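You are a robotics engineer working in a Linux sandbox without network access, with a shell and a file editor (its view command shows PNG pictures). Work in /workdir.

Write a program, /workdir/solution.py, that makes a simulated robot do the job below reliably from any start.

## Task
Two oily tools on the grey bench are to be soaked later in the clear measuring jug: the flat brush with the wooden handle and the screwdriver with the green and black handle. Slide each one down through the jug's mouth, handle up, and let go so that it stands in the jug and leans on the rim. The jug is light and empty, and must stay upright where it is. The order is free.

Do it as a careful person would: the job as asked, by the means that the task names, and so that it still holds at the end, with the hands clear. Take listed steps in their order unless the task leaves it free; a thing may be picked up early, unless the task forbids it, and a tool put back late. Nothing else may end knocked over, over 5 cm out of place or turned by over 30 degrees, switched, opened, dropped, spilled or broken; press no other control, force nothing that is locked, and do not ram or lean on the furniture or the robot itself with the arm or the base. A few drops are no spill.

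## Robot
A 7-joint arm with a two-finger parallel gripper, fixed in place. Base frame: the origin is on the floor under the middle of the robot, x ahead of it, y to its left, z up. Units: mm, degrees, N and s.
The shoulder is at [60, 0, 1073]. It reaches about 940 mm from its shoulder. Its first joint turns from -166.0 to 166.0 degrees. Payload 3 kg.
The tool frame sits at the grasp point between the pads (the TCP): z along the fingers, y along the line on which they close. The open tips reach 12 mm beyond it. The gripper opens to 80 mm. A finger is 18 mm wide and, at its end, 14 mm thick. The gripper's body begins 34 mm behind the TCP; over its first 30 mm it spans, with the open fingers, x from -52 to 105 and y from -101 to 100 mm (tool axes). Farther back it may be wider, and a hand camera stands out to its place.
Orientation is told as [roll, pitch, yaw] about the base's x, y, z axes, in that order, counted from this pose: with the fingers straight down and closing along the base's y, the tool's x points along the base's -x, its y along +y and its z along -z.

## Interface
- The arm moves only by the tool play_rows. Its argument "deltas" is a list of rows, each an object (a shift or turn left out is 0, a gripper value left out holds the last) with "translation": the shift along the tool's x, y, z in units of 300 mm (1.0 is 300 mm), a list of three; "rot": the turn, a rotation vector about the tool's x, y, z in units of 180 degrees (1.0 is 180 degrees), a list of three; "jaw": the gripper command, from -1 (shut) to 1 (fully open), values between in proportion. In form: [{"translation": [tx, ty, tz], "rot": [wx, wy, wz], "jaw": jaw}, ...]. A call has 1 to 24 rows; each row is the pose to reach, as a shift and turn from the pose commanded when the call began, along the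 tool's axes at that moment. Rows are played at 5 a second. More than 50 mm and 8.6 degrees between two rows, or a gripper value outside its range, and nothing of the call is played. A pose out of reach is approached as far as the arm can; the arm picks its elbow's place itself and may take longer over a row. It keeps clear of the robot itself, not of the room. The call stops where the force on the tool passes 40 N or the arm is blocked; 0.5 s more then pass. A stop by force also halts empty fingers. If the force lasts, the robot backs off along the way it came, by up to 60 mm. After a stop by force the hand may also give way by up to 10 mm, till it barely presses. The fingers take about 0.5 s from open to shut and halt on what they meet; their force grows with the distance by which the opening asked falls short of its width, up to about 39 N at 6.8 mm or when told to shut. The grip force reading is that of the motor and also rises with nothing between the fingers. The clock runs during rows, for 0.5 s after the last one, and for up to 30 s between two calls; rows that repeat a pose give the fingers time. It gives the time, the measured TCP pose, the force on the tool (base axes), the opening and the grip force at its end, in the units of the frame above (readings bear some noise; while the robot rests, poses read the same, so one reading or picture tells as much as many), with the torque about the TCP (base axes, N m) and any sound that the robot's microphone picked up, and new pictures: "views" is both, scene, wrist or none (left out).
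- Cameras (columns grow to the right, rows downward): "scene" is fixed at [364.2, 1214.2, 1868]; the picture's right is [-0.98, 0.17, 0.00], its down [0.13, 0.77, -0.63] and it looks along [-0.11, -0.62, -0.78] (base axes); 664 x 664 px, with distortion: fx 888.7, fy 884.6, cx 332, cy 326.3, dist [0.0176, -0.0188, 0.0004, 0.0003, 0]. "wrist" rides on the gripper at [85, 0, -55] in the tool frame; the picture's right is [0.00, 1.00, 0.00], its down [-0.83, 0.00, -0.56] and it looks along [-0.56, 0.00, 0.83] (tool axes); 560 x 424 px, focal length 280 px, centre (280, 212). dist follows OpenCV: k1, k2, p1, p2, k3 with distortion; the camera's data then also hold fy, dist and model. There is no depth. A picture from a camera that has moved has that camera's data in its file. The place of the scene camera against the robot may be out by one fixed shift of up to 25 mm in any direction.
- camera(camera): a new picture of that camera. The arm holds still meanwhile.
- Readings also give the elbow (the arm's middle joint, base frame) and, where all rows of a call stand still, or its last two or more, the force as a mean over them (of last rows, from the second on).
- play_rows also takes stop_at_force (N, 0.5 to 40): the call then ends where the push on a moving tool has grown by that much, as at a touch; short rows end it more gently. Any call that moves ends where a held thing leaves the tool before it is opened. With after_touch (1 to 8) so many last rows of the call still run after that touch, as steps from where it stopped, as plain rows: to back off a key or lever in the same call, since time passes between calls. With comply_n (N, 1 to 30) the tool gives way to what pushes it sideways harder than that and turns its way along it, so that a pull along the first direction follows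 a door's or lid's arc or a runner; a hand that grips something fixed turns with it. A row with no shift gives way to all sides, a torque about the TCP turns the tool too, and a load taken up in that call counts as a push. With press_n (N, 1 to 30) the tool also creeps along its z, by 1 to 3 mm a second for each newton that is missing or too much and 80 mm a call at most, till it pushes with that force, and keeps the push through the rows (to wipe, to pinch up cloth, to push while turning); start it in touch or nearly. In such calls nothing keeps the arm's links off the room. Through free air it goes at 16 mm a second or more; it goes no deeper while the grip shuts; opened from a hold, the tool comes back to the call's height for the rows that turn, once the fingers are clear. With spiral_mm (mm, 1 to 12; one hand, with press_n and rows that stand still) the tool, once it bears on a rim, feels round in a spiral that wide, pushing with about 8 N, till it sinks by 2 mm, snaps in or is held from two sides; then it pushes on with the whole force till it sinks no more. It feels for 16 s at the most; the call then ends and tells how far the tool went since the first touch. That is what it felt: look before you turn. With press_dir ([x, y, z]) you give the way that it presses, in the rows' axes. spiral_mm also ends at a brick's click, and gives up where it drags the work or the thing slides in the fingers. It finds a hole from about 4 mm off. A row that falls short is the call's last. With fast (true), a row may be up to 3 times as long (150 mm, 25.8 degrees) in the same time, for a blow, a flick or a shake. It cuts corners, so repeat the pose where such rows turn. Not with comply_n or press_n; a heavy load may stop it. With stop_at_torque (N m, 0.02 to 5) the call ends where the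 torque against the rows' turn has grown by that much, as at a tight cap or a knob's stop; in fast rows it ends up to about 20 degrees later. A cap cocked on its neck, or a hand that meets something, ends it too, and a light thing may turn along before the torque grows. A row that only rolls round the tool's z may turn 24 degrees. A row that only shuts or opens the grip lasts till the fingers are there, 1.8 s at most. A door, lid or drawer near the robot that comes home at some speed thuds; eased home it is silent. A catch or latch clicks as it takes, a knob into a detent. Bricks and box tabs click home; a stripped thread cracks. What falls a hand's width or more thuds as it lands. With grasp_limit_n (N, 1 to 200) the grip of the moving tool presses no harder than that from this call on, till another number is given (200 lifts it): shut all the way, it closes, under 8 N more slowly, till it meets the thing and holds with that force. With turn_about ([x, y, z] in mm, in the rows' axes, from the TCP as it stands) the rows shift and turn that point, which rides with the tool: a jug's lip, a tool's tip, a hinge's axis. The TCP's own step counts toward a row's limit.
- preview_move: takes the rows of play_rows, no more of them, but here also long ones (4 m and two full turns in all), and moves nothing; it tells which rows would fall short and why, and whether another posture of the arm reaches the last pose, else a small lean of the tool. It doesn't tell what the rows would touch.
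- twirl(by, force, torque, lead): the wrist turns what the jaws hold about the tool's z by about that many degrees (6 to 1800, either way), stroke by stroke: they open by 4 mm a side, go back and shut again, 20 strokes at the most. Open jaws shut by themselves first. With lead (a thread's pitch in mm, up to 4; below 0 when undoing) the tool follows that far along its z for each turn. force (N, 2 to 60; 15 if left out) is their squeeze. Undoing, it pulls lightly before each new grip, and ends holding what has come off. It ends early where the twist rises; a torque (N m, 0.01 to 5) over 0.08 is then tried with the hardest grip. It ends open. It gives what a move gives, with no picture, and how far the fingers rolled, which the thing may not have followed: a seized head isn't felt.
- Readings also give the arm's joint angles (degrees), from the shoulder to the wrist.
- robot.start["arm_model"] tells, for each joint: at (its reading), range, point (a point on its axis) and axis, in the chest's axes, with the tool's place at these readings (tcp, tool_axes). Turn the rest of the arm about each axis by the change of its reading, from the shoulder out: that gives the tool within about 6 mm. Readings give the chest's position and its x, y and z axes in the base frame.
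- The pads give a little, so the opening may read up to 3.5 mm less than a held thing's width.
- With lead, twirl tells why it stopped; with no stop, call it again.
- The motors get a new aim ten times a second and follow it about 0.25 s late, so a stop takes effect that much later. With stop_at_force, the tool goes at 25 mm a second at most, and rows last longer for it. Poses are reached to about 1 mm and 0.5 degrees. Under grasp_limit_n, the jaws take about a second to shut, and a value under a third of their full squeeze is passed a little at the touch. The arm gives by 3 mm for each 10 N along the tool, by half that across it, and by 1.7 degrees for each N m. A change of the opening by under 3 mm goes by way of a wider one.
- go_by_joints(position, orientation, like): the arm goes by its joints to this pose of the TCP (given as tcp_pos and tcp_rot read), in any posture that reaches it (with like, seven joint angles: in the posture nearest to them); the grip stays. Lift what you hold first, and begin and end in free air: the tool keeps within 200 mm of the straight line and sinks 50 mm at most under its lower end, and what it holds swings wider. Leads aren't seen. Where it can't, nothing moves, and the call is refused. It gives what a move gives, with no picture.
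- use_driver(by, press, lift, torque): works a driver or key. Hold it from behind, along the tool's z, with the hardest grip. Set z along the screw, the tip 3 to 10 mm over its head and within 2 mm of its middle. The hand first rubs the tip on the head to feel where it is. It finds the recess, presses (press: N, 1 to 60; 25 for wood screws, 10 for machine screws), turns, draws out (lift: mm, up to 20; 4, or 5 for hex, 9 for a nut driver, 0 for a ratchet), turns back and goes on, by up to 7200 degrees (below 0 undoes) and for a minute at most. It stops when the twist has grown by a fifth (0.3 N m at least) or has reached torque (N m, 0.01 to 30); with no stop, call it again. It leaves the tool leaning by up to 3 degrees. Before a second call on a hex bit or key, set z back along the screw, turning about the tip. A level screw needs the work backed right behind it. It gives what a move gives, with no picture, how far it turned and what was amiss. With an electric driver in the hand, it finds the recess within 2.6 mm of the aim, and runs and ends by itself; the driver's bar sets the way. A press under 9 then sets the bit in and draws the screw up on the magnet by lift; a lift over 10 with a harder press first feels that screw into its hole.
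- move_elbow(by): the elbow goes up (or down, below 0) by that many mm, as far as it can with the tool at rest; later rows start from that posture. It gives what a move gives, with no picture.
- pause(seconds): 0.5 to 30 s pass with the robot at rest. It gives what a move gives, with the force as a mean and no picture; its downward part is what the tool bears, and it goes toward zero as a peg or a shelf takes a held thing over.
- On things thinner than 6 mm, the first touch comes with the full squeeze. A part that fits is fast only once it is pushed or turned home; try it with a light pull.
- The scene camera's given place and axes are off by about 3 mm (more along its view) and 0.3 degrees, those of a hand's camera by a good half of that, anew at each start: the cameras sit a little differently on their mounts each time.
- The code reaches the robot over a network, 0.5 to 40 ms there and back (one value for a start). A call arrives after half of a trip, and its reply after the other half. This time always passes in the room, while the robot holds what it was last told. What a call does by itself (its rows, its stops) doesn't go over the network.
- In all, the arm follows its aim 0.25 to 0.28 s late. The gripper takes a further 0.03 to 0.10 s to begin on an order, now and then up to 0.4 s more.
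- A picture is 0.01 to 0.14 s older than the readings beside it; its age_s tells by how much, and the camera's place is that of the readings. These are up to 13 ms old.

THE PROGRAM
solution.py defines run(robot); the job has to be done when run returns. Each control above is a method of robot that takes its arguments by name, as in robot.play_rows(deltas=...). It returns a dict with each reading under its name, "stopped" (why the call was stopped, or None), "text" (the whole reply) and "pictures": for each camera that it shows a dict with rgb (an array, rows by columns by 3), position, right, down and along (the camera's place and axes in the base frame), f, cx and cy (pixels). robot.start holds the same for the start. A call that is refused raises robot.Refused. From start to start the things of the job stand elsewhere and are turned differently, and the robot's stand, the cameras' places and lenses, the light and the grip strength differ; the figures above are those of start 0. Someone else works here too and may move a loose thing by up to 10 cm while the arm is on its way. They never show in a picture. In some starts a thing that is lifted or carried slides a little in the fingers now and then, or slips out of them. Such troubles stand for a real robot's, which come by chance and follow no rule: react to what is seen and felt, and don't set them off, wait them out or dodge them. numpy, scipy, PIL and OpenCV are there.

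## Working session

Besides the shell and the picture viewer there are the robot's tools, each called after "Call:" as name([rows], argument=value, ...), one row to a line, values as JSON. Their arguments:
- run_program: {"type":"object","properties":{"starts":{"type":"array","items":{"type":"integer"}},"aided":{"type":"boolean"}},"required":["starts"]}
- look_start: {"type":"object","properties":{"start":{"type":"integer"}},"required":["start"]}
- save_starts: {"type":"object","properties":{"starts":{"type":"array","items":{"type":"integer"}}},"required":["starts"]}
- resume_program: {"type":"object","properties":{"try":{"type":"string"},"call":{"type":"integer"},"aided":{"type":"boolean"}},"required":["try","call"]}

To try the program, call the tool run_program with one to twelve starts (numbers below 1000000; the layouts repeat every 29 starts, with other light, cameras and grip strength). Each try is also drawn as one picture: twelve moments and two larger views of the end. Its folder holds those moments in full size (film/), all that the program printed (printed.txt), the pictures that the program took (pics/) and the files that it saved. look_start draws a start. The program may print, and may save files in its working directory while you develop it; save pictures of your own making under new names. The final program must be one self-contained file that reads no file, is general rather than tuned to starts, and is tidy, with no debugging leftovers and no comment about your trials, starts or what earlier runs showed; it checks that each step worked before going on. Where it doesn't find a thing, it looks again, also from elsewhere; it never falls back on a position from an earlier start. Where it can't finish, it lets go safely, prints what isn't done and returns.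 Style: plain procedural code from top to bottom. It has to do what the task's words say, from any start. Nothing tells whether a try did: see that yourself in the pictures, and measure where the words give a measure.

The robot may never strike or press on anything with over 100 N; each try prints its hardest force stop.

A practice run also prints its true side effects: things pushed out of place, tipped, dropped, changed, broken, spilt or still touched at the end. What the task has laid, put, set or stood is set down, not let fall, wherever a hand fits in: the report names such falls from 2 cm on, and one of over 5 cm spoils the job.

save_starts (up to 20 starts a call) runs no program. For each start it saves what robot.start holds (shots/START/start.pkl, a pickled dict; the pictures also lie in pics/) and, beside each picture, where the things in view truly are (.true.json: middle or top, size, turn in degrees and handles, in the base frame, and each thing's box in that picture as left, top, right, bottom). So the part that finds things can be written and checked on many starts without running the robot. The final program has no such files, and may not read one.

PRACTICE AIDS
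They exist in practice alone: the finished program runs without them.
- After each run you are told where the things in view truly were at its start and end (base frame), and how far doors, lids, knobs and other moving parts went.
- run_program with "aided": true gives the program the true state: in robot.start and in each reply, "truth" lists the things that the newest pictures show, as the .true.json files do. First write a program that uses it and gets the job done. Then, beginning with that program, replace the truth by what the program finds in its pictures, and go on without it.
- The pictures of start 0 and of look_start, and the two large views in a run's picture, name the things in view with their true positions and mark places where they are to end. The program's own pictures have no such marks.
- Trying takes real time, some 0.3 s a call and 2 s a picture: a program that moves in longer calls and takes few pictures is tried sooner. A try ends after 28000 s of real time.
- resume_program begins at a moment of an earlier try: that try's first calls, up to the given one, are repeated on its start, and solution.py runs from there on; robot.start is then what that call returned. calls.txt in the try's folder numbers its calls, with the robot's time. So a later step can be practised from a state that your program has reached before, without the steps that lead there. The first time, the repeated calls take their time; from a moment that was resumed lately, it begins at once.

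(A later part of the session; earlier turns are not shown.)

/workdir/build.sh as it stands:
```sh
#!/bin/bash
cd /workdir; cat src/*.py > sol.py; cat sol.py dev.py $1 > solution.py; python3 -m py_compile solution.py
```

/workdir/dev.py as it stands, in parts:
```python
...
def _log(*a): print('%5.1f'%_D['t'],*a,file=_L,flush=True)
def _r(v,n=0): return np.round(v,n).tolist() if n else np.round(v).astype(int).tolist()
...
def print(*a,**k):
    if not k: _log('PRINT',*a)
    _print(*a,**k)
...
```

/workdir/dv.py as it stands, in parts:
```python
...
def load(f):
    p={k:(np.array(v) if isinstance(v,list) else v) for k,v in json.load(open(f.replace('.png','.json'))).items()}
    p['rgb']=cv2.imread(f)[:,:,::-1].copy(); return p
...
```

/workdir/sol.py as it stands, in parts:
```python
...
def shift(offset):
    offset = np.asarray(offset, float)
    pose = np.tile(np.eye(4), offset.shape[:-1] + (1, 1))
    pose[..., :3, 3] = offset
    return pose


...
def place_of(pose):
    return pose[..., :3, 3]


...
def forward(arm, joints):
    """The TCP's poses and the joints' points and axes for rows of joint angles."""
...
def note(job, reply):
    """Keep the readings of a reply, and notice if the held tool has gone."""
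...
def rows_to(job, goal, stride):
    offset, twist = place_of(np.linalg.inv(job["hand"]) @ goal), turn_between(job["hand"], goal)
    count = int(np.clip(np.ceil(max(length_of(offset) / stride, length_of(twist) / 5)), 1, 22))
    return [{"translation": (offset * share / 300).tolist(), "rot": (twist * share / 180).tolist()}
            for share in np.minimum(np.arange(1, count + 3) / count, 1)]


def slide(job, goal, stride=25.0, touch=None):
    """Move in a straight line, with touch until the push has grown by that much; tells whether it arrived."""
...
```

Call:
run_program(starts=[300,301,302,303,304,305,306,307,308,309,310,311], aided=true)

```text
start 300: the program ran to its end; ended at 243 s after 147 calls; force stops 0; side effects: none; picture: runs/026_start300/film.png
truly, at the start (base frame, mm): chip brush middle [318.0, 322.0, 738.0], turned 105.0 degrees; measuring jug middle [540.0, 98.0, 802.0], turned 96.0 degrees; cross screwdriver middle [818.0, 116.0, 745.0], turned 156.0 degrees
truly, at the end (base frame, mm): chip brush middle [552.0, 122.0, 841.0], turned -105.0 degrees; measuring jug middle [540.0, 98.0, 802.0], turned 96.0 degrees; cross screwdriver middle [546.0, 84.0, 824.0], turned 165.0 degrees
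Trouble: the screwdriver no longer lies where it lay.
Both tools stand in the jug.

start 301: the program ran to its end; ended at 279 s after 164 calls; force stops 0; side effects: none; picture: runs/026_start301/film.png
truly, at the start (base frame, mm): chip brush middle [915.0, 133.0, 738.0], turned -30.0 degrees; measuring jug middle [699.0, 74.0, 802.0], turned -51.0 degrees; cross screwdriver middle [441.0, -169.0, 745.0], turned 48.0 degrees
truly, at the end (base frame, mm): chip brush middle [720.0, 58.0, 841.0], turned 136.0 degrees; measuring jug middle [699.0, 74.0, 802.0], turned -51.0 degrees; cross screwdriver middle [693.0, 87.0, 824.0], turned -133.0 degrees; aluminium blank middle [644.0, -219.0, 771.0], turned -135.0 degrees; milled heart middle [801.0, -99.0, 743.0], turned -138.0 degrees; parts tray middle [801.0, -97.0, 739.0], turned -134.0 degrees; aluminium blank middle [679.0, -254.0, 771.0], turned -135.0 degrees; milled heart middle [847.0, -52.0, 743.0], turned -131.0 degrees; aluminium blank middle [584.0, -279.0, 771.0], turned -135.0 degrees; blank rack middle [631.0, -266.0, 741.0], turned -135.0 degrees
truly, parts that move: light switch turns from 0 (shut) to 60 (open) degrees: 60 at the start, 60 to 60 on the way, 60 at the end; vice switch turns from 0 (shut) to 60 (open) degrees: 0 at the start, 0 to 0 on the way, 0 at the end; main switch turns from 0 (shut) to 90 (open) degrees: 90 at the start, 90 to 90 on the way, 90 at the end; program switch turns from 0 (shut) to 60 (open) degrees: 0 at the start, 0 to 0 on the way, 0 at the end; table button slides from 0 (shut) to 4 (open) mm: -0 at the start, -0 to -0 on the way, -0 at the end
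Trouble: the screwdriver no longer lies where it lay.
Both tools stand in the jug.

start 302: the program ran to its end; ended at 347 s after 197 calls; force stops 1, the hardest at 40 N; side effects: none; picture: runs/026_start302/film.png
truly, at the start (base frame, mm): chip brush middle [906.0, 162.0, 738.0], turned 145.0 degrees; measuring jug middle [734.0, 39.0, 802.0], turned 45.0 degrees; cross screwdriver middle [518.0, 30.0, 745.0], turned 45.0 degrees; aluminium blank middle [594.0, -269.0, 771.0], turned -135.0 degrees; aluminium blank middle [654.0, -209.0, 771.0], turned -135.0 degrees; light switch middle [476.0, -412.0, 782.0], turned to 60.0 degrees (shut 0.0, open 60.0); aluminium blank middle [689.0, -244.0, 771.0], turned -135.0 degrees; blank rack middle [641.0, -257.0, 741.0], turned -135.0 degrees
truly, at the end (base frame, mm): chip brush middle [726.0, 69.0, 842.0], turned -91.0 degrees; measuring jug middle [734.0, 39.0, 802.0], turned 45.0 degrees; cross screwdriver middle [728.0, 27.0, 824.0], turned -178.0 degrees; milled heart middle [810.0, -89.0, 743.0], turned -138.0 degrees; aluminium blank middle [654.0, -209.0, 771.0], turned -135.0 degrees; parts tray middle [811.0, -87.0, 739.0], turned -134.0 degrees; milled heart middle [857.0, -42.0, 743.0], turned -131.0 degrees; aluminium blank middle [689.0, -244.0, 771.0], turned -135.0 degrees; aluminium blank middle [594.0, -269.0, 771.0], turned -135.0 degrees; blank rack middle [641.0, -257.0, 741.0], turned -135.0 degrees
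truly, parts that move: light switch turns from 0 (shut) to 60 (open) degrees: 60 at the start, 60 to 60 on the way, 60 at the end; main switch turns from 0 (shut) to 90 (open) degrees: 90 at the start, 90 to 90 on the way, 90 at the end; vice switch turns from 0 (shut) to 60 (open) degrees: 0 at the start, 0 to 0 on the way, 0 at the end
Trouble: the brush no longer lies where it lay.
Both tools stand in the jug.

start 303: the program ran to its end; ended at 368 s after 228 calls; force stops 0; side effects: none; picture: runs/026_start303/film.png
truly, at the start (base frame, mm): chip brush middle [791.0, 181.0, 738.0], turned -40.0 degrees; measuring jug middle [584.0, 53.0, 802.0], turned 126.0 degrees; cross screwdriver middle [296.0, -256.0, 745.0], turned 19.0 degrees; aluminium blank middle [587.0, -258.0, 771.0], turned -135.0 degrees
truly, at the end (base frame, mm): chip brush middle [583.0, 81.0, 842.0], turned -74.0 degrees; measuring jug middle [584.0, 53.0, 802.0], turned 126.0 degrees; cross screwdriver middle [596.0, 43.0, 824.0], turned -168.0 degrees; aluminium blank middle [587.0, -258.0, 771.0], turned -135.0 degrees; milled heart middle [743.0, -138.0, 743.0], turned -138.0 degrees; parts tray middle [744.0, -136.0, 739.0], turned -134.0 degrees; milled heart middle [790.0, -91.0, 743.0], turned -131.0 degrees; aluminium blank middle [622.0, -293.0, 771.0], turned -135.0 degrees
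truly, parts that move: light switch turns from 0 (shut) to 60 (open) degrees: 60 at the start, 60 to 60 on the way, 60 at the end; vice switch turns from 0 (shut) to 60 (open) degrees: 0 at the start, 0 to 0 on the way, 0 at the end; program switch turns from 0 (shut) to 60 (open) degrees: 0 at the start, 0 to 0 on the way, 0 at the end; main switch turns from 0 (shut) to 90 (open) degrees: 90 at the start, 90 to 90 on the way, 90 at the end; table button slides from 0 (shut) to 4 (open) mm: -0 at the start, -0 to -0 on the way, -0 at the end; reset button slides from 0 (shut) to 4 (open) mm: -0 at the start, -0 to -0 on the way, -0 at the end; stop button slides from 0 (shut) to 4 (open) mm: -0 at the start, -0 to -0 on the way, -0 at the end; start button slides from 0 (shut) to 4 (open) mm: -0 at the start, -0 to -0 on the way, -0 at the end
Trouble: the screwdriver slipped out of the fingers.
Trouble: the screwdriver slipped out of the fingers.
Trouble: the brush slipped out of the fingers.
Both tools stand in the jug.

start 304: the program ran to its end; ended at 242 s after 142 calls; force stops 0; side effects: none; picture: runs/026_start304/film.png
truly, at the start (base frame, mm): chip brush middle [786.0, 228.0, 738.0], turned 130.0 degrees; measuring jug middle [506.0, 66.0, 802.0], turned -128.0 degrees; cross screwdriver middle [239.0, -205.0, 745.0], turned 11.0 degrees
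truly, at the end (base frame, mm): chip brush middle [538.0, 43.0, 842.0], turned 123.0 degrees; measuring jug middle [506.0, 66.0, 802.0], turned -128.0 degrees; cross screwdriver middle [517.0, 85.0, 823.0], turned -148.0 degrees; milled heart middle [707.0, -122.0, 743.0], turned -131.0 degrees; milled heart middle [660.0, -169.0, 743.0], turned -138.0 degrees; parts tray middle [660.0, -167.0, 739.0], turned -134.0 degrees
truly, parts that move: light switch turns from 0 (shut) to 60 (open) degrees: 60 at the start, 60 to 60 on the way, 60 at the end; vice switch turns from 0 (shut) to 60 (open) degrees: 0 at the start, 0 to 0 on the way, 0 at the end; program switch turns from 0 (shut) to 60 (open) degrees: 0 at the start, 0 to 0 on the way, 0 at the end; main switch turns from 0 (shut) to 90 (open) degrees: 90 at the start, 90 to 90 on the way, 90 at the end; table button slides from 0 (shut) to 4 (open) mm: -0 at the start, -0 to -0 on the way, -0 at the end; reset button slides from 0 (shut) to 4 (open) mm: -0 at the start, -0 to -0 on the way, -0 at the end
Both tools stand in the jug.

start 305: the program ran to its end; ended at 359 s after 222 calls; force stops 0; side effects: none; picture: runs/026_start305/film.png
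truly, at the start (base frame, mm): chip brush middle [846.0, 359.0, 738.0], turned -25.0 degrees; measuring jug middle [735.0, 111.0, 802.0], turned 119.0 degrees; cross screwdriver middle [520.0, -204.0, 745.0], turned 67.0 degrees
truly, at the end (base frame, mm): chip brush middle [743.0, 139.0, 841.0], turned -90.0 degrees; measuring jug middle [735.0, 111.0, 802.0], turned 119.0 degrees; cross screwdriver middle [745.0, 98.0, 824.0], turned -179.0 degrees; milled heart middle [868.0, -169.0, 743.0], turned -131.0 degrees
truly, parts that move: light switch turns from 0 (shut) to 60 (open) degrees: 60 at the start, 60 to 60 on the way, 60 at the end; main switch turns from 0 (shut) to 90 (open) degrees: 90 at the start, 90 to 90 on the way, 90 at the end; vice switch turns from 0 (shut) to 60 (open) degrees: 0 at the start, 0 to 0 on the way, 0 at the end; program switch turns from 0 (shut) to 60 (open) degrees: 0 at the start, 0 to 0 on the way, 0 at the end; table button slides from 0 (shut) to 4 (open) mm: -0 at the start, -0 to -0 on the way, -0 at the end; reset button slides from 0 (shut) to 4 (open) mm: -0 at the start, -0 to -0 on the way, -0 at the end
Trouble: the screwdriver no longer lies where it lay.
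Trouble: the screwdriver slipped out of the fingers.
Trouble: the screwdriver slipped out of the fingers.
Both tools stand in the jug.

start 306: the program ran to its end; ended at 299 s after 182 calls; force stops 0; side effects: none; picture: runs/026_start306/film.png
truly, at the start (base frame, mm): chip brush middle [439.0, 675.0, 738.0], turned -19.0 degrees; measuring jug middle [308.0, 458.0, 802.0], turned -74.0 degrees; cross screwdriver middle [345.0, 72.0, 745.0], turned 39.0 degrees; aluminium blank middle [510.0, 139.0, 771.0], turned -90.0 degrees; aluminium blank middle [560.0, 139.0, 771.0], turned -90.0 degrees; aluminium blank middle [510.0, 54.0, 771.0], turned -90.0 degrees; blank rack middle [535.0, 97.0, 741.0], turned -90.0 degrees; milled heart middle [536.0, 335.0, 743.0], turned -93.0 degrees; parts tray middle [535.0, 337.0, 739.0], turned -89.0 degrees; milled heart middle [536.0, 401.0, 743.0], turned -86.0 degrees
truly, at the end (base frame, mm): chip brush middle [262.0, 472.0, 842.0], turned 0.0 degrees; measuring jug middle [308.0, 458.0, 802.0], turned -74.0 degrees; cross screwdriver middle [303.0, 477.0, 823.0], turned -100.0 degrees; milled heart middle [536.0, 401.0, 743.0], turned -86.0 degrees; milled heart middle [536.0, 335.0, 743.0], turned -93.0 degrees; parts tray middle [535.0, 337.0, 739.0], turned -89.0 degrees
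truly, parts that move: light switch turns from 0 (shut) to 60 (open) degrees: 60 at the start, 60 to 60 on the way, 60 at the end; main switch turns from 0 (shut) to 90 (open) degrees: 90 at the start, 90 to 90 on the way, 90 at the end; vice switch turns from 0 (shut) to 60 (open) degrees: 0 at the start, 0 to 0 on the way, 0 at the end; program switch turns from 0 (shut) to 60 (open) degrees: 0 at the start, 0 to 0 on the way, 0 at the end; reset button slides from 0 (shut) to 4 (open) mm: -0 at the start, -0 to -0 on the way, -0 at the end
Trouble: the screwdriver no longer lies where it lay.
Trouble: the brush slipped out of the fingers.
Both tools stand in the jug.

start 307: the program ran to its end; ended at 318 s after 201 calls; force stops 0; side effects: none; picture: runs/026_start307/film.png
truly, at the start (base frame, mm): chip brush middle [879.0, 138.0, 738.0], turned 154.0 degrees; measuring jug middle [765.0, -82.0, 802.0], turned 46.0 degrees; cross screwdriver middle [491.0, -150.0, 745.0], turned 23.0 degrees; light switch middle [441.0, -448.0, 782.0], turned to 60.0 degrees (shut 0.0, open 60.0); vice switch middle [391.0, -497.0, 782.0], turned to 0.0 degrees (shut 0.0, open 60.0)
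truly, at the end (base frame, mm): chip brush middle [785.0, -66.0, 841.0], turned -136.0 degrees; measuring jug middle [764.0, -82.0, 802.0], turned 46.0 degrees; cross screwdriver middle [757.0, -95.0, 824.0], turned 136.0 degrees; milled heart middle [867.0, -261.0, 743.0], turned -138.0 degrees; milled heart middle [914.0, -215.0, 743.0], turned -131.0 degrees; parts tray middle [868.0, -260.0, 739.0], turned -134.0 degrees; aluminium blank middle [710.0, -381.0, 771.0], turned -135.0 degrees; aluminium blank middle [746.0, -417.0, 771.0], turned -135.0 degrees
truly, parts that move: light switch turns from 0 (shut) to 60 (open) degrees: 60 at the start, 60 to 60 on the way, 60 at the end; vice switch turns from 0 (shut) to 60 (open) degrees: 0 at the start, 0 to 0 on the way, 0 at the end; main switch turns from 0 (shut) to 90 (open) degrees: 90 at the start, 90 to 90 on the way, 90 at the end; program switch turns from 0 (shut) to 60 (open) degrees: 0 at the start, 0 to 0 on the way, 0 at the end
Trouble: the screwdriver slipped out of the fingers.
Both tools stand in the jug.

start 308: the program ran to its end; ended at 285 s after 170 calls; force stops 0; side effects: none; picture: runs/026_start308/film.png
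truly, at the start (base frame, mm): chip brush middle [781.0, 267.0, 738.0], turned 174.0 degrees; measuring jug middle [692.0, 43.0, 802.0], turned 124.0 degrees; cross screwdriver middle [590.0, -10.0, 745.0], turned -45.0 degrees
truly, at the end (base frame, mm): chip brush middle [687.0, 70.0, 841.0], turned -74.0 degrees; measuring jug middle [692.0, 43.0, 802.0], turned 124.0 degrees; cross screwdriver middle [703.0, 33.0, 824.0], turned -166.0 degrees; milled heart middle [823.0, -146.0, 743.0], turned -138.0 degrees; milled heart middle [869.0, -99.0, 743.0], turned -131.0 degrees; parts tray middle [823.0, -144.0, 739.0], turned -134.0 degrees; aluminium blank middle [666.0, -266.0, 771.0], turned -135.0 degrees; aluminium blank middle [701.0, -301.0, 771.0], turned -135.0 degrees
truly, parts that move: light switch turns from 0 (shut) to 60 (open) degrees: 60 at the start, 60 to 60 on the way, 60 at the end; main switch turns from 0 (shut) to 90 (open) degrees: 90 at the start, 90 to 90 on the way, 90 at the end; vice switch turns from 0 (shut) to 60 (open) degrees: 0 at the start, 0 to 0 on the way, 0 at the end; program switch turns from 0 (shut) to 60 (open) degrees: 0 at the start, 0 to 0 on the way, 0 at the end
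Trouble: the screwdriver no longer lies where it lay.
Both tools stand in the jug.

start 309: the program ran to its end; ended at 301 s after 167 calls; force stops 0; side effects: none; picture: runs/026_start309/film.png
truly, at the start (base frame, mm): chip brush middle [928.0, 129.0, 738.0], turned -150.0 degrees; measuring jug middle [662.0, 181.0, 802.0], turned -40.0 degrees; cross screwdriver middle [556.0, -11.0, 745.0], turned -46.0 degrees; aluminium blank middle [514.0, -278.0, 771.0], turned -135.0 degrees; aluminium blank middle [575.0, -217.0, 771.0], turned -135.0 degrees; aluminium blank middle [610.0, -253.0, 771.0], turned -135.0 degrees
truly, at the end (base frame, mm): chip brush middle [639.0, 228.0, 840.0], turned -75.0 degrees; measuring jug middle [662.0, 181.0, 802.0], turned -40.0 degrees; cross screwdriver middle [655.0, 189.0, 824.0], turned -163.0 degrees; milled heart middle [778.0, -51.0, 743.0], turned -131.0 degrees; milled heart middle [731.0, -97.0, 743.0], turned -138.0 degrees; parts tray middle [732.0, -95.0, 739.0], turned -134.0 degrees
truly, parts that move: light switch turns from 0 (shut) to 60 (open) degrees: 60 at the start, 60 to 60 on the way, 60 at the end
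Trouble: the brush slipped out of the fingers.
Both tools stand in the jug.

start 310: the program ran to its end; ended at 241 s after 148 calls; force stops 0; side effects: none; picture: runs/026_start310/film.png
truly, at the start (base frame, mm): chip brush middle [882.0, 260.0, 738.0], turned -28.0 degrees; measuring jug middle [600.0, 97.0, 802.0], turned -167.0 degrees; cross screwdriver middle [387.0, -130.0, 745.0], turned 114.0 degrees; light switch middle [370.0, -448.0, 782.0], turned to 60.0 degrees (shut 0.0, open 60.0); aluminium blank middle [490.0, -352.0, 771.0], turned -135.0 degrees; aluminium blank middle [550.0, -292.0, 771.0], turned -135.0 degrees; vice switch middle [320.0, -497.0, 782.0], turned to 0.0 degrees (shut 0.0, open 60.0); main switch middle [420.0, -502.0, 795.0], turned to 90.0 degrees (shut 0.0, open 90.0); aluminium blank middle [586.0, -328.0, 771.0], turned -135.0 degrees; blank rack middle [538.0, -340.0, 741.0], turned -135.0 degrees; program switch middle [267.0, -550.0, 782.0], turned to 0.0 degrees (shut 0.0, open 60.0)
truly, at the end (base frame, mm): chip brush middle [586.0, 69.0, 842.0], turned 47.0 degrees; measuring jug middle [600.0, 97.0, 802.0], turned -167.0 degrees; cross screwdriver middle [619.0, 102.0, 824.0], turned 148.0 degrees; milled heart middle [754.0, -126.0, 743.0], turned -131.0 degrees; milled heart middle [707.0, -172.0, 743.0], turned -138.0 degrees; parts tray middle [708.0, -170.0, 739.0], turned -134.0 degrees
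truly, parts that move: light switch turns from 0 (shut) to 60 (open) degrees: 60 at the start, 60 to 60 on the way, 60 at the end; vice switch turns from 0 (shut) to 60 (open) degrees: 0 at the start, 0 to 0 on the way, 0 at the end; main switch turns from 0 (shut) to 90 (open) degrees: 90 at the start, 90 to 90 on the way, 90 at the end; program switch turns from 0 (shut) to 60 (open) degrees: 0 at the start, 0 to 0 on the way, 0 at the end
Both tools stand in the jug.

start 311: the program ran to its end; ended at 246 s after 147 calls; force stops 0; side effects: none; picture: runs/026_start311/film.png
truly, at the start (base frame, mm): chip brush middle [350.0, 268.0, 738.0], turned -53.0 degrees; measuring jug middle [667.0, -38.0, 802.0], turned -165.0 degrees; cross screwdriver middle [892.0, 108.0, 745.0], turned -173.0 degrees
truly, at the end (base frame, mm): chip brush middle [640.0, -32.0, 842.0], turned -1.0 degrees; measuring jug middle [667.0, -38.0, 802.0], turned -165.0 degrees; cross screwdriver middle [682.0, -38.0, 824.0], turned 88.0 degrees; milled heart middle [656.0, 223.0, 743.0], turned 4.0 degrees; milled heart middle [722.0, 223.0, 743.0], turned -3.0 degrees; parts tray middle [720.0, 222.0, 739.0], turned 1.0 degrees
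truly, parts that move: light switch turns from 0 (shut) to 60 (open) degrees: 60 at the start, 60 to 60 on the way, 60 at the end; main switch turns from 0 (shut) to 90 (open) degrees: 90 at the start, 90 to 90 on the way, 90 at the end; vice switch turns from 0 (shut) to 60 (open) degrees: 0 at the start, 0 to 0 on the way, 0 at the end
Trouble: the screwdriver no longer lies where it lay.
Both tools stand in the jug.
```

```bash
cd /workdir && python3 rep.py 026 | cut -c1-500; echo; cat runs/026_start302/dev.txt | cut -c1-220
```

```text
300: drag3 sc@84/0.06 [45 screwdriver no longer lies where it lay.] drag3 sc@140/-0.2 sc@26/0.69 P23>-15/h24 s.46 s.44 br@30/0.64 P13>75/h37 s.47 s.39 [242 Both tools stand in jug.] sc [-39,13,2] 29>-16 r-1.1 br [3,11,11] 16>75 r0.7
301: drag3 sc@84/-0.2 [46 screwdriver no longer lies where it lay.] drag3 sc@84/0.06 sc@26/0.69 P23>45/h24 s.49 s.46 nodrag stroke br@30/0.64 P13>-45/h37 s.40 s.39 [279 Both tools stand in jug.] sc [-26,-30,2] 29>47 r-0.8 br [8,-6,12] 16>-43 r1.6
302: drag3 sc@84/0.06 STOP(ay_rows stopped in row 11: the force on the tool passed its ) sc@26/0.69 P23>-0/h24 s.58 s.57 drag220 br@196/-0.5 br@30/0.64 [220 brush no longer lies where it lay.] drag3 br@126/0.26 br@30/0.64 P15>90/h35 s.44 s.45 [347 Both tools stand in jug.] sc [-41,-3,2] 30>2 r-2.5 br [1,15,11] 14>88 r0.4
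303: drag3 sc@84/-0.45 nodrag sc@26/0.69 [85 screwdriver slipped out of fingers.] drag3 sc@42/0.55 sc@26/0.55 [167 screwdriver slipped out of fingers.] sc@26/0.55 P23>15/h31 s.40 s.37 br@30/0.64 [287 brush slipped out of fingers.] br@30/0.64 P13>105/h37 s.38 s.35 [367 Both tools stand in jug.] sc [-41,-8,2] 30>12 r-3.2 br [-3,13,10] 15>104 r0.4
304: drag3 sc@55/-0.45 sc@26/0.55 P23>30/h34 s.33 s.31 drag3 br@140/0.0 br@30/0.64 P13>-60/h63 s.34 s.28 [241 Both tools stand in jug.] sc [-34,-19,1] 30>34 r0.0 br [7,-12,11] 15>-56 r0.7
305: sc@26/0.55 [38 screwdriver no longer lies where it lay.] drag3 sc@84/0.06 sc@26/0.69 [121 screwdriver slipped out of fingers.] sc@26/0.69 [164 screwdriver slipped out of fingers.] sc@26/0.69 P23>-0/h24 s.55 s.50 drag3 br@28/0.26 br@30/0.64 P13>90/h37 P13>90/h30 s.50 s.48 [359 Both tools stand in jug.] sc [-42,-1,3] 30>1 r-2.2 br [-1,11,10] 16>88 r0.4
306: drag3 sc@70/-0.45 [42 screwdriver no longer lies where it lay.] drag3 sc@70/-0.45 sc@26/0.55 P23>75/h34 s.41 s.35 br@30/0.64 [216 brush slipped out of fingers.] br@30/0.64 P13>180/h37 P13>180/h32 s.43 s.39 [298 Both tools stand in jug.] sc [-5,-40,1] 30>82 r-2.1 br [-17,-1,11] 14>178 r0.1
307: s.33 drag3 sc@84/0.06 sc@26/0.69 [99 screwdriver slipped out of fingers.] sc@26/0.69 P23>-15/h24 s.30 L.53 P23>-45/h24 s.31 s.30 drag3 br@168/0.0 br@30/0.64 P13>45/h37 s.20 L.53 P13>45/h30 s.20 s.17 [318 Both tools stand in jug.] sc [-30,30,3] 30>-45 r-2.2 br [9,7,10] 15>44 r0.7
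308: sc@26/0.69 [40 screwdriver no longer lies where it lay.] drag3 sc@182/-0.2 sc@26/0.69 P23>15/h24 s.61 s.59 drag3 br@140/0.0 br@30/0.64 P13>105/h37 s.51 s.52 [284 Both tools stand in jug.] sc [-40,-8,2] 30>13 r-1.2 br [-6,11,12] 15>105 r0.9
309: sc@26/0.69 P23>15/h24 s.55 s.46 nodrag stroke drag110 br@168/0.0 [153 brush slipped out of fingers.] drag220 br@168/0.0 br@30/0.64 P15>105/h35 P15>105/h28 s.42 s.44 [301 Both tools stand in jug.] sc [-38,-14,2] 30>17 r-2.3 br [-3,4,11] 19>104 r-0.9
310: drag3 sc@42/0.32 sc@26/0.55 P23>-30/h34 s.39 s.38 drag3 br@70/0.5 br@30/0.64 P13>-135/h63 s.48 s.45 [241 Both tools stand in jug.] sc [-32,25,3] 30>-31 r-0.9 br [-11,-13,11] 13>-133 r0.5
311: drag110 sc@154/0.06 [41 screwdriver no longer lies where it lay.] drag3 sc@84/0.06 nodrag sc@26/0.06 P23>-90/h64 s.51 s.50 br@30/0.64 P13>180/h37 P13>180/h31 s.55 s.49 [245 Both tools stand in jug.] sc [3,40,3] 29>-92 r-0.7 br [-14,2,11] 15>180 r0.2

  0.0  mount [1.2, -0.3, -2.4]
  0.0  lying screwdriver 0.87 ([437, -56], 44) err mid [-15.8, -5.3, -3.6] dir [-0.8, -3.5]
  0.0  lying brush 0.94 ([999, 84], 145) err mid [-10.9, 9.7, 0.5] dir [-0.4, 0.0]
  0.0  jug v0 n1 0.58 [723, 22] 45 err [-0.7, -6.4] 0
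 14.4 survey [723, 22] v4 t4.0
 14.4  jug v4 n4 0.58 [723, 28] 45 err [-0.4, -0.6] 0
 26.7 survey [489, -6] v8 t3.7
 26.7  lying screwdriver 0.80 ([444, -44], 44) err mid [-2.7, -0.4, -2.8] dir [-0.5, -3.5]
 26.7  free 0.83 flat 0.80 raised [-9.0, -6.0] roll 0 err mid [-2.3, -0.8, -8.6] dir [-0.5, -1.8]
 26.7  grips [40.8, 39.4, 33.4, 30.4, 33.3, 32.5] edge 57 foot -96 t2.5
 26.7  DRAG ([489, 58], -46, '32.1', 'lift', 3.0) t1.6
 26.7 take screwdriver [84.0, 0.0, 0.0] z [0.06, 0.0, -1.0] U
 42.2  hover v9 0.85 gap 1.0 err mid [-1.9, -0.0, -2.8] dir [-0.7, -3.5]
 44.8    stop 25 play_rows stopped in row 11: the force on the tool passed its limit at 40 N (the readings are from after the stop); the  [1.0, -0.3, 0.8]
 44.8    slide short 4.1 [2, 27, 0, 145, -1, 8, -42]
 46.2  holding w 26.5
 53.5 open; tip [-91.1, -114.9, 5.4]
 67.0 survey [540, 7] v13 t3.1
 67.0  lying screwdriver 0.80 ([491, 58], -46) err mid [-1.3, -0.3, -2.7] dir [-0.3, -3.5]
 67.0  free 0.84 flat 0.80 raised [-12.6, -5.1] roll 0 err mid [-1.5, 0.1, -7.5] dir [-0.8, 0.8]
 67.0  grips [40.3, 39.1, 33.4, 30.4, 33.3, 32.5] edge 100 foot 44 t2.2
 67.0 take screwdriver [26.0, 0.0, 0.0] z [0.69, -0.0, -0.73] D
 82.0  hover v14 0.78 gap 1.7 err mid [-2.1, -1.7, -2.8] dir [-0.4, -3.5]
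 85.8  holding w 33.0
 85.8  find_held v15 0.91 gap 7.8 tilt 40.3 [26.7, 0.0, 6.4] err mid [-2.9, -2.7, -4.4] dir [-2.7, -1.2]
 89.6  find_held v16 0.93 gap 1.7 tilt 39.8 [27.2, 0.0, 6.4] err mid [-3.2, -2.0, -3.8] dir [-1.3, 0.2]
 89.6  plan 480 ('tip', [-24, 0, 5], 'lean 23 to -0', 'hand tilt 24', 'score 40.3') t0.5
 95.1  find_held v17 0.91 gap 2.2 tilt 39.4 [27.4, 0.0, 8.1] err mid [-3.4, -2.0, -4.0] dir [-1.9, -0.1]
 96.5  jug v17 n1 0.58 [724, 22] 45 err [-0.2, -6.4] 0
100.2  jug v17 n1 0.57 [724, 22] 45 err [-0.2, -6.4] 0
100.2  find_held v18 0.92 gap 2.3 tilt 39.8 [27.6, 0.0, 8.3] err mid [-3.5, -1.8, -4.2] dir [-1.3, 0.1]
104.9  find_held v19 0.92 gap 1.8 tilt 39.7 [27.2, 0.0, 7.9] err mid [-3.7, -1.1, -4.2] dir [-1.1, -0.6]
112.1    stop 63 play_rows stopped in row 13: the force on the tool changed by as much as was asked; the commanded pose now lies on the r [0.5, 0.0, -0.2]
112.1    slide short 10.9 [3, 32, -1, 109, -1, 16, 4]
112.1 open; tip [-23.3, 0.6, 8.0]
127.2 survey [723, 28] v23 t3.7
127.2  jug v23 n4 0.49 [725, 28] 45 err [1.2, -1.2] 0
127.2  standing screwdriver 0.91 tip [-41, -5, 3] lean 30 to 3 err mid [-0.8, 2.1, -7.3] dir [0.5, -5.9] rim -1.8
141.4 survey [901, 154] v27 t3.8
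141.4  lying brush 0.95 ([999, 95], 145) err mid [-5.1, 0.5, 0.5] dir [-0.5, 0.0]
141.4  free 0.97 flat 0.95 raised [3.7, 1.7] roll -6 err mid [-4.4, 0.8, 2.0] dir [-0.5, -1.2]
141.4  grips [34.7, 30.2, 24.3, 22.5, 16.3, 21.6, 19.5] edge 165 foot 141 t1.1
141.4  DRAG ([575, -90], 85, '83.9', 'lift', 220) t2.4
141.4 take brush [196.0, 0.0, 7.9] z [-0.5, 0.0, -0.87] U
161.5  hover v28 0.96 gap 2.0 err mid [-3.5, 1.6, 0.5] dir [-0.4, 0.0]
165.6  holding w 49.2
192.1 open; tip [-129.3, 101.4, 9.6]
205.1 survey [586, 29] v32 t3.5
205.1  lying brush 0.96 ([581, -91], 87) err mid [-4.7, 0.7, 0.5] dir [-0.1, 0.0]
205.1  free 0.96 flat 0.96 raised [3.6, -0.6] roll -1 err mid [-4.6, 0.7, -0.7] dir [-0.2, -2.4]
205.1  grips [34.7, 30.2, 24.3, 22.5, 16.3, 21.6, 19.5] edge 111 foot 78 t1.2
205.1 take brush [30.0, 0.0, 8.0] z [0.64, -0.0, -0.77] D
220.9  hover v33 0.40 gap 36.3 err mid [52.8, -3.3, 0.5] dir [-5.9, 0.0]
220.9 PRINT Trouble: the brush no longer lies where it lay.
233.1 survey [725, 28] v37 t3.9
233.1  jug v37 n4 0.50 [725, 28] 45 err [1.2, -1.2] 0
233.1  standing screwdriver 0.92 tip [-41, -5, 3] lean 30 to 3 err mid [-0.6, 1.9, -7.3] dir [0.3, -5.7] rim -2.0
233.1  standing brush 0.39 tip [-108, -22, 52] lean 30 to -88 err mid [-114.4, 73.9, -55.1] dir [-26.5, 42.3] rim 37.1
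245.5 survey [588, 28] v41 t4.0
245.5  lying brush 0.95 ([568, -179], 86) err mid [-4.7, -0.7, 0.5] dir [-0.3, 0.0]
245.5  free 0.96 flat 0.95 raised [3.7, 0.6] roll -3 err mid [-4.3, -0.8, 0.6] dir [-0.4, -1.8]
245.5  grips [34.4, 30.0, 24.5, 22.8, 14.9, 21.3, 19.5] edge 172 foot 142 t1.4
245.5  DRAG ([464, -159], 56, '78.9', 'lift', 3.0) t2.4
245.5 take brush [126.0, 0.0, 6.9] z [0.26, -0.0, -0.97] D
263.5  hover v42 0.96 gap 0.5 err mid [-5.0, -0.3, 0.5] dir [-0.3, 0.0]
267.6  holding w 50.3
272.4    stop 148 play_rows stopped in row 3: the force on the tool changed by as much as was asked; the commanded pose now lies on the ro [-0.2, -1.3, -0.4]
272.4 open; tip [-136.4, -2.0, 9.3]
284.9 survey [532, -57] v46 t4.3
284.9  lying brush 0.95 ([468, -155], 56) err mid [-4.5, -1.4, 0.5] dir [-0.4, 0.0]
284.9  free 0.96 flat 0.95 raised [4.1, -0.2] roll -9 err mid [-4.6, -1.2, -0.5] dir [-0.1, -2.5]
284.9  grips [34.4, 30.0, 24.5, 22.8, 14.9, 21.3, 19.5] edge 137 foot 132 t1.6
284.9 take brush [30.0, 0.0, 8.0] z [0.64, -0.0, -0.77] D
298.6  hover v47 0.95 gap 1.2 err mid [-4.6, -0.5, 0.5] dir [-0.2, 0.0]
302.7  holding w 30.4
302.7  find_held v48 0.97 gap 6.6 tilt 43.0 [30.0, -0.0, 4.8] err mid [-3.6, -0.8, -0.2] dir [-1.2, -2.8]
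306.4  find_held v49 0.97 gap 3.8 tilt 44.0 [29.2, -0.0, 5.2] err mid [-2.1, -1.1, -2.2] dir [-1.3, -3.9]
306.4  plan 56 ('tip', [0, 6, 6], 'lean 15 to 90', 'hand tilt 35', 'score 34.4') t0.1
313.9  find_held v50 0.94 gap 12.3 tilt 46.6 [28.2, -0.0, 4.8] err mid [-3.2, -1.3, -0.3] dir [-0.8, -2.9]
315.2  jug v50 n1 0.44 [724, 22] 40 err [-0.2, -7.0] -5
318.9  jug v50 n1 0.45 [723, 22] 45 err [-0.9, -7.0] 0
318.9  find_held v51 0.95 gap 2.2 tilt 47.4 [27.9, -0.0, 4.4] err mid [-2.1, -1.4, -0.8] dir [-0.9, -3.4]
323.2  find_held v52 0.95 gap 1.9 tilt 47.3 [28.0, -0.0, 4.4] err mid [-2.7, -1.2, -1.3] dir [-0.9, -3.6]
329.9    stop 182 play_rows stopped in row 10: the force on the tool changed by as much as was asked; the commanded pose now lies on the r [-0.3, -0.9, 0.2]
329.9    slide short 12.8 [-5, 31, 6, 98, 34, 56, -111]
329.9 open; tip [0.7, 7.9, 10.2]
347.2 survey [725, 28] v56 t3.9
347.2  jug v56 n4 0.41 [723, 28] 45 err [-0.4, -1.2] 0
347.2  standing screwdriver 0.91 tip [-41, -3, 2] lean 30 to 2 err mid [0.3, 1.0, -6.6] dir [-0.1, -5.8] rim -2.5
347.2  standing brush 0.96 tip [1, 15, 11] lean 14 to 88 err mid [-5.2, -0.5, 1.0] dir [0.3, -0.1] rim 0.4
347.2 PRINT Both tools stand in the jug.
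347.2 cpu 70
```

View /workdir/runs/026_start302/film.png

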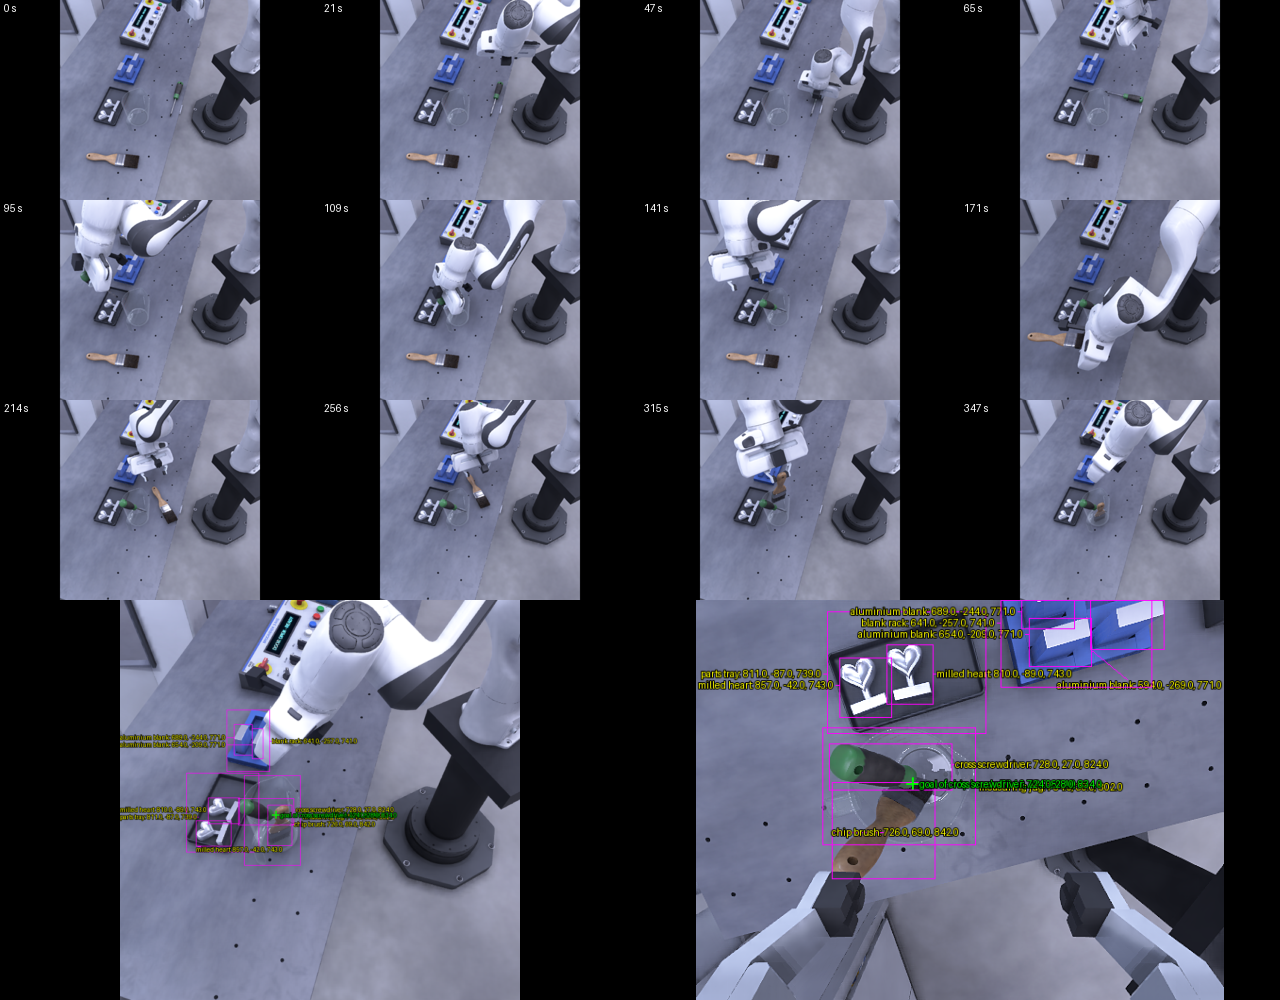

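```bash
cd /workdir && ls runs/026_start302 runs/026_start302/film runs/026_start302/pics | head -60; sed -n 20,30p runs/026_start302/calls.txt | cut -c1-900; grep -l "passed its limit" runs/*/dev.txt | head -30; grep -h "passed its limit" runs/0[12]*/dev.txt | cut -c1-200
```

```text
runs/026_start302:
calls.txt
dev.pkl
dev.txt
film
film.png
pics
printed.txt
solution.py

runs/026_start302/film:
00_0s.png
01_21s.png
02_47s.png
03_65s.png
04_95s.png
05_109s.png
06_141s.png
07_171s.png
08_214s.png
09_256s.png
10_315s.png
11_347s.png

runs/026_start302/pics:
000_scene.json
000_scene.png
000_wrist.json
000_wrist.png
004_wrist.json
004_wrist.png
007_wrist.json
007_wrist.png
009_wrist.json
009_wrist.png
013_wrist.json
013_wrist.png
017_wrist.json
017_wrist.png
019_wrist.json
019_wrist.png
021_wrist.json
021_wrist.png
024_wrist.json
024_wrist.png
030_wrist.json
030_wrist.png
044_wrist.json
044_wrist.png
046_wrist.json
046_wrist.png
050_wrist.json
050_wrist.png
052_wrist.json
052_wrist.png
059_wrist.json
059_wrist.png
062_wrist.json
062_wrist.png
065_wrist.json
20 26.7 s camera
21 36.7 s go_by_joints
22 38.0 s play_rows
23 42.2 s play_rows
24 42.2 s camera
25 44.8 s play_rows
26 46.2 s play_rows
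27 47.3 s play_rows
28 52.0 s play_rows
29 53.5 s play_rows
30 54.9 s play_rows
runs/012_start4/dev.txt
runs/026_start302/dev.txt
133.1    stop 98 play_rows stopped in row 5: the force on the tool passed its limit at 52 N (the readings are from after the stop); the c [-4.3, 7.3, 4.5]
138.3    stop 100 go_by_joints the force on the tool passed its limit at 62 N (the readings are from after the stop); the commanded pose is n [1.6, 1.6, 0.1]
287.4    stop 200 go_by_joints the force on the tool passed its limit at 44 N (the readings are from after the stop); the commanded pose is n [0.2, -0.4, 0.2]
398.1    stop 280 play_rows stopped in row 4: the force on the tool passed its limit at 40 N (the readings are from after the stop); the c [-2.3, 3.5, 0.1]
403.2    stop 282 go_by_joints the force on the tool passed its limit at 40 N (the readings are from after the stop); the commanded pose is n [-1.5, 0.3, -0.3]
516.2    stop 364 go_by_joints the force on the tool passed its limit at 45 N (the readings are from after the stop); the commanded pose is n [-0.8, 1.1, 0.4]
620.9    stop 444 play_rows stopped in row 4: the force on the tool passed its limit at 40 N (the readings are from after the stop); the c [-0.6, 2.9, 1.0]
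625.4    stop 446 go_by_joints the force on the tool passed its limit at 45 N (the readings are from after the stop); the commanded pose is n [-0.6, 4.8, 2.6]
783.9    stop 551 go_by_joints the force on the tool passed its limit at 40 N (the readings are from after the stop); the commanded pose is n [0.1, -0.2, -0.4]
836.1    stop 588 go_by_joints the force on the tool passed its limit at 40 N (the readings are from after the stop); the commanded pose is n [0.3, -0.2, -0.6]
 44.8    stop 25 play_rows stopped in row 11: the force on the tool passed its limit at 40 N (the readings are from after the stop); the  [1.0, -0.3, 0.8]
```

```bash
cd /workdir && python3 - <<'E'
import pickle,numpy as np
from sol import *
from PIL import Image
D=pickle.load(open('runs/026_start302/dev.pkl','rb'))
V=D['views'][8]; print(V['hand'].round(2),V['opening'],V['truth']['cross screwdriver'])
J=D['jobs'][0]; arm=J['arm']; print(arm['low'],arm['high'])
q=np.array([2, 27, 0, 145, -1, 8, -42.]); h,p,a=forward(arm,q); print(h.round(2),p.round(0))
a=Image.open('runs/026_start302/pics/024_wrist.png').resize((840,636)); b=Image.open('runs/026_start302/film/02_47s.png'); print(b.size)
b=b.resize((636,636)); c=Image.new('RGB',(1476,636)); c.paste(a,(0,0)); c.paste(b,(840,0)); c.save('/tmp/a.png')
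E
```

```text
[[-7.100e-01 -7.000e-01  0.000e+00  5.054e+02]
 [-7.000e-01  7.100e-01 -0.000e+00  1.440e+01]
 [-0.000e+00 -0.000e+00 -1.000e+00  7.845e+02]
 [ 0.000e+00  0.000e+00  0.000e+00  1.000e+00]] 44.9 {'name': 'cross screwdriver', 'centre': [518.0, 30.0, 745.0], 'size': [204.0, 34.0, 31.0], 'yaw': 45.0, 'tilt': 0, 'foot_top_z': [730.0, 761.0], 'handles': [[478.0, -10.0, 745.0]]}
[-164.  -99. -164.    6. -164.  -33. -209.] [164.  99. 164. 174. 164. 179. 119.]
[[[-7.1000e-01 -7.1000e-01  0.0000e+00  4.9990e+02]
  [-7.1000e-01  7.1000e-01 -0.0000e+00  1.6440e+01]
  [ 0.0000e+00 -0.0000e+00 -1.0000e+00  7.4133e+02]
  [ 0.0000e+00  0.0000e+00  0.0000e+00  1.0000e+00]]] [[[  60.    0. 1073.]
  [  60.    0. 1073.]
  [ 203.    5. 1355.]
  [ 277.    8. 1317.]
  [ 412.   12.  948.]
  [ 412.   12.  948.]
  [ 500.   17.  841.]]]
(640, 400)
```

View /tmp/a.png

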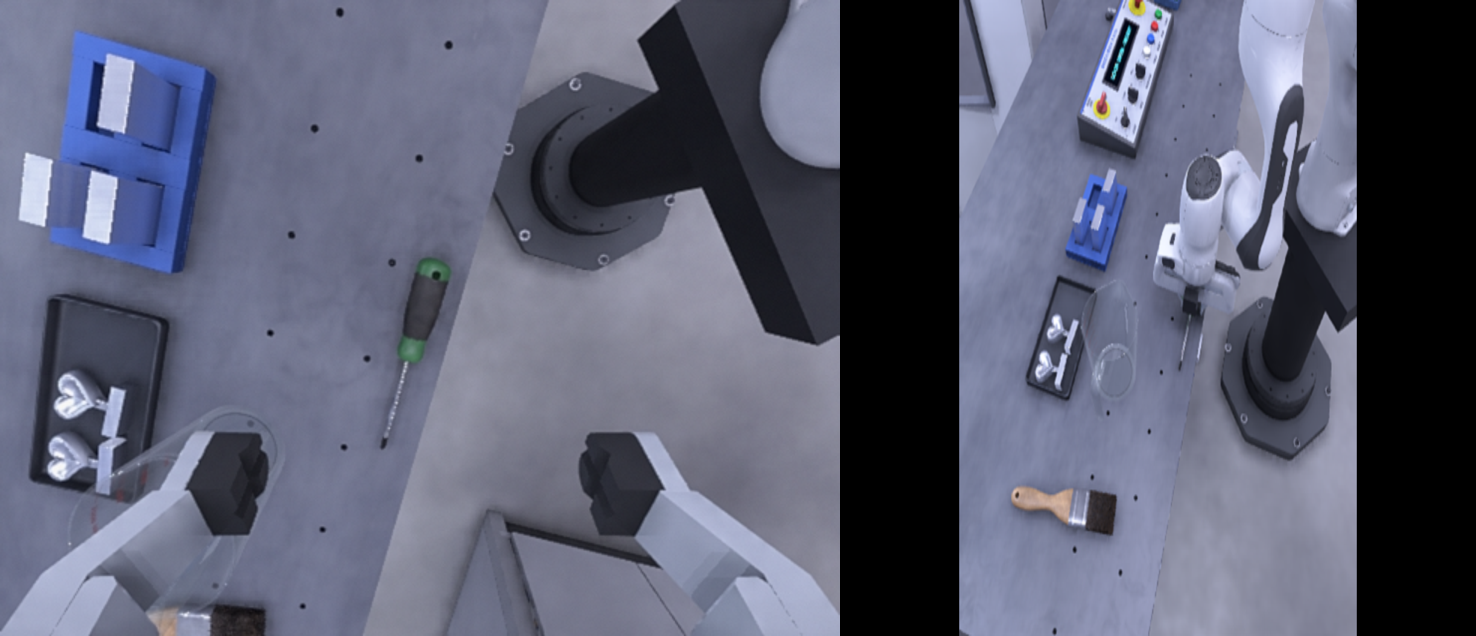

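```bash
cd /workdir && cat > x_302.py <<'E'

def experiment(robot):
    job={"robot":robot,"holding":None}
    note(job,robot.start); _log(_r(place_of(job['hand']),1),_r(job['joints'],1))
    top=job['hand'].copy()
    for rep in range(3):
        r=robot.play_rows(deltas=rows_to(job,shift([0.3,0.3,-40])@top,5),stop_at_force=4); note(job,r)
        _log(r['text'][:900]); _log(_r(place_of(job['hand']),1),_r(job['joints'],1),r['force'],r['tcp_rot'])
        slide(job,top)
    for dz in (20,30,35,37,38,39,40,41,42,43):
        r=robot.play_rows(deltas=rows_to(job,shift([0,0,-dz])@top,2),stop_at_force=4); note(job,r)
        _log(dz,_r(place_of(job['hand']),1),_r(job['joints'],1),r['force'],r['stopped'])
E
./build.sh x_302.py
```

```text
(no output)
```

Call:
resume_program(try="runs/026_start302", call=24, aided=true)

```text
start 302: the program ran to its end; ended at 69 s after 16 calls; force stops 0; side effects: none; picture: runs/027_start302/film.png
truly, at the start (base frame, mm): chip brush middle [906.0, 162.0, 738.0], turned 145.0 degrees; measuring jug middle [734.0, 39.0, 802.0], turned 45.0 degrees; cross screwdriver middle [518.0, 30.0, 745.0], turned 45.0 degrees; aluminium blank middle [594.0, -269.0, 771.0], turned -135.0 degrees; aluminium blank middle [654.0, -209.0, 771.0], turned -135.0 degrees; light switch middle [476.0, -412.0, 782.0], turned to 60.0 degrees (shut 0.0, open 60.0); aluminium blank middle [689.0, -244.0, 771.0], turned -135.0 degrees; blank rack middle [641.0, -257.0, 741.0], turned -135.0 degrees
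truly, at the end (base frame, mm): chip brush middle [906.0, 162.0, 738.0], turned 145.0 degrees; measuring jug middle [734.0, 39.0, 802.0], turned 45.0 degrees; cross screwdriver middle [518.0, 30.0, 745.0], turned 45.0 degrees; aluminium blank middle [654.0, -209.0, 771.0], turned -135.0 degrees; aluminium blank middle [594.0, -269.0, 771.0], turned -135.0 degrees; blank rack middle [641.0, -257.0, 741.0], turned -135.0 degrees; aluminium blank middle [689.0, -244.0, 771.0], turned -135.0 degrees; milled heart middle [810.0, -89.0, 743.0], turned -138.0 degrees; parts tray middle [811.0, -87.0, 739.0], turned -134.0 degrees; milled heart middle [857.0, -42.0, 743.0], turned -131.0 degrees; light switch middle [476.0, -412.0, 782.0], turned to 60.0 degrees (shut 0.0, open 60.0)
truly, parts that move: light switch turns from 0 (shut) to 60 (open) degrees: 60 at the start, 60 to 60 on the way, 60 at the end
```

```bash
cd /workdir && cat runs/027_start302/dev.txt | cut -c1-1000
```

```text
 42.2 [505.2, 14.4, 784.5] [1.4, 19.5, 0.3, 146.4, -0.4, 14.1, -42.3]
 44.9 time: 44.9
tcp_pos: [503.4, 16.2, 743.1]
tcp_rot: [-0.1, -0.1, 44.5]
force: [0.2, 0.5, 0.6]
mean force: [-0.27, -0.24, -0.07]
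ft_torque: [-0.01, -0.03, -0.04]
width: 45.0
finger_force: 0.0
joint angles: [1.7, 26.9, 0.2, 144.5, -0.7, 8.4, -41.9]
elbow: [277.9, 5.8, 1318.0]
joints allow a turn about the tool's z of: [210.0, -210.0]
chest position: [0.0, 0.1, 1073.0]
chest axes: [[1.0, 0.0, 0.0], [0.0, 1.0, 0.0], [0.0, 0.0, 1.0]]
 44.9 [503.4, 16.2, 743.1] [1.7, 26.9, 0.2, 144.5, -0.7, 8.4, -41.9] [0.2, 0.5, 0.6] [-0.1, -0.1, 44.5]
 49.0 time: 49.0
tcp_pos: [505.2, 13.9, 744.7]
tcp_rot: [0.0, 0.0, 44.5]
force: [-0.3, -0.2, 0.5]
mean force: [0.16, 0.04, 0.25]
ft_torque: [-0.01, 0.03, -0.02]
width: 45.0
finger_force: 0.1
joint angles: [1.2, 26.7, 0.4, 144.3, -1.1, 9.0, -41.9]
elbow: [276.9, 4.4, 1318.1]
joints allow a turn about the tool's z of: [210.0, -210.0]
chest position: [0.0, 0.1, 1073.0]
chest axes: [[1.0, 0.0, 0.0], [0.0, 1.0, 0.0], [0.0, 0.0, 1.0]]
 49.0 [505.2, 13.9, 744.7] [1.2, 26.7, 0.4, 144.3, -1.1, 9.0, -41.9] [-0.3, -0.2, 0.5] [0.0, 0.0, 44.5]
 52.8 time: 52.8
tcp_pos: [505.3, 16.1, 746.9]
tcp_rot: [0.0, 0.0, 44.5]
force: [-0.4, 0.6, -0.3]
mean force: [0.03, -0.17, -0.09]
ft_torque: [0.02, 0.02, 0.02]
width: 45.0
finger_force: 0.0
joint angles: [1.2, 26.3, 0.5, 144.4, -1.4, 9.4, -41.4]
elbow: [272.3, 3.6, 1319.6]
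joints allow a turn about the tool's z of: [210.0, -210.0]
chest position: [0.0, 0.1, 1073.0]
chest axes: [[1.0, 0.0, 0.0], [0.0, 1.0, 0.0], [0.0, 0.0, 1.0]]
 52.8 [505.3, 16.1, 746.9] [1.2, 26.3, 0.5, 144.4, -1.4, 9.4, -41.4] [-0.4, 0.6, -0.3] [0.0, 0.0, 44.5]
 57.3 20 [504.2, 13.3, 763.1] [0.6, 23.2, 0.8, 145.6, -1.5, 11.0, -41.7] [0.4, 0.8, -0.2] None
 59.2 30 [504.5, 14.6, 755.0] [0.8, 24.8, 0.7, 145.1, -1.6, 10.0, -41.4] [1.1, -0.6, 0.6] None
 60.7 35 [506.3, 14.6, 749.1] [0.9, 26.0, 0.7, 144.4, -1.7, 9.4, -41.4] [1.1, -0.4, 0.0] None
 61.8 37 [504.7, 14.4, 748.3] [0.9, 26.1, 0.6, 144.6, -1.7, 9.1, -41.4] [0.3, 0.1, 0.9] None
 63.0 38 [504.9, 14.4, 746.8] [0.9, 26.3, 0.6, 144.5, -1.7, 9.0, -41.4] [0.0, -0.7, 0.1] None
 64.1 39 [505.5, 15.2, 745.2] [1.0, 26.7, 0.6, 144.3, -1.7, 8.8, -41.3] [1.0, 0.4, 0.2] None
 65.2 40 [506.0, 14.0, 743.9] [0.8, 26.9, 0.6, 144.2, -1.7, 8.7, -41.4] [0.5, -0.1, -0.1] None
 66.3 41 [505.3, 13.1, 744.1] [0.7, 26.9, 0.6, 144.3, -1.8, 8.6, -41.5] [0.9, -0.2, 0.4] None
 67.7 42 [504.9, 14.7, 742.4] [0.8, 27.2, 0.7, 144.2, -1.7, 8.5, -41.4] [0.2, -0.1, 1.3] None
 68.8 43 [504.9, 14.7, 742.4] [0.8, 27.2, 0.7, 144.2, -1.7, 8.6, -41.4] [-1.1, 0.6, 3.1] None
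 68.8 cpu 0
```

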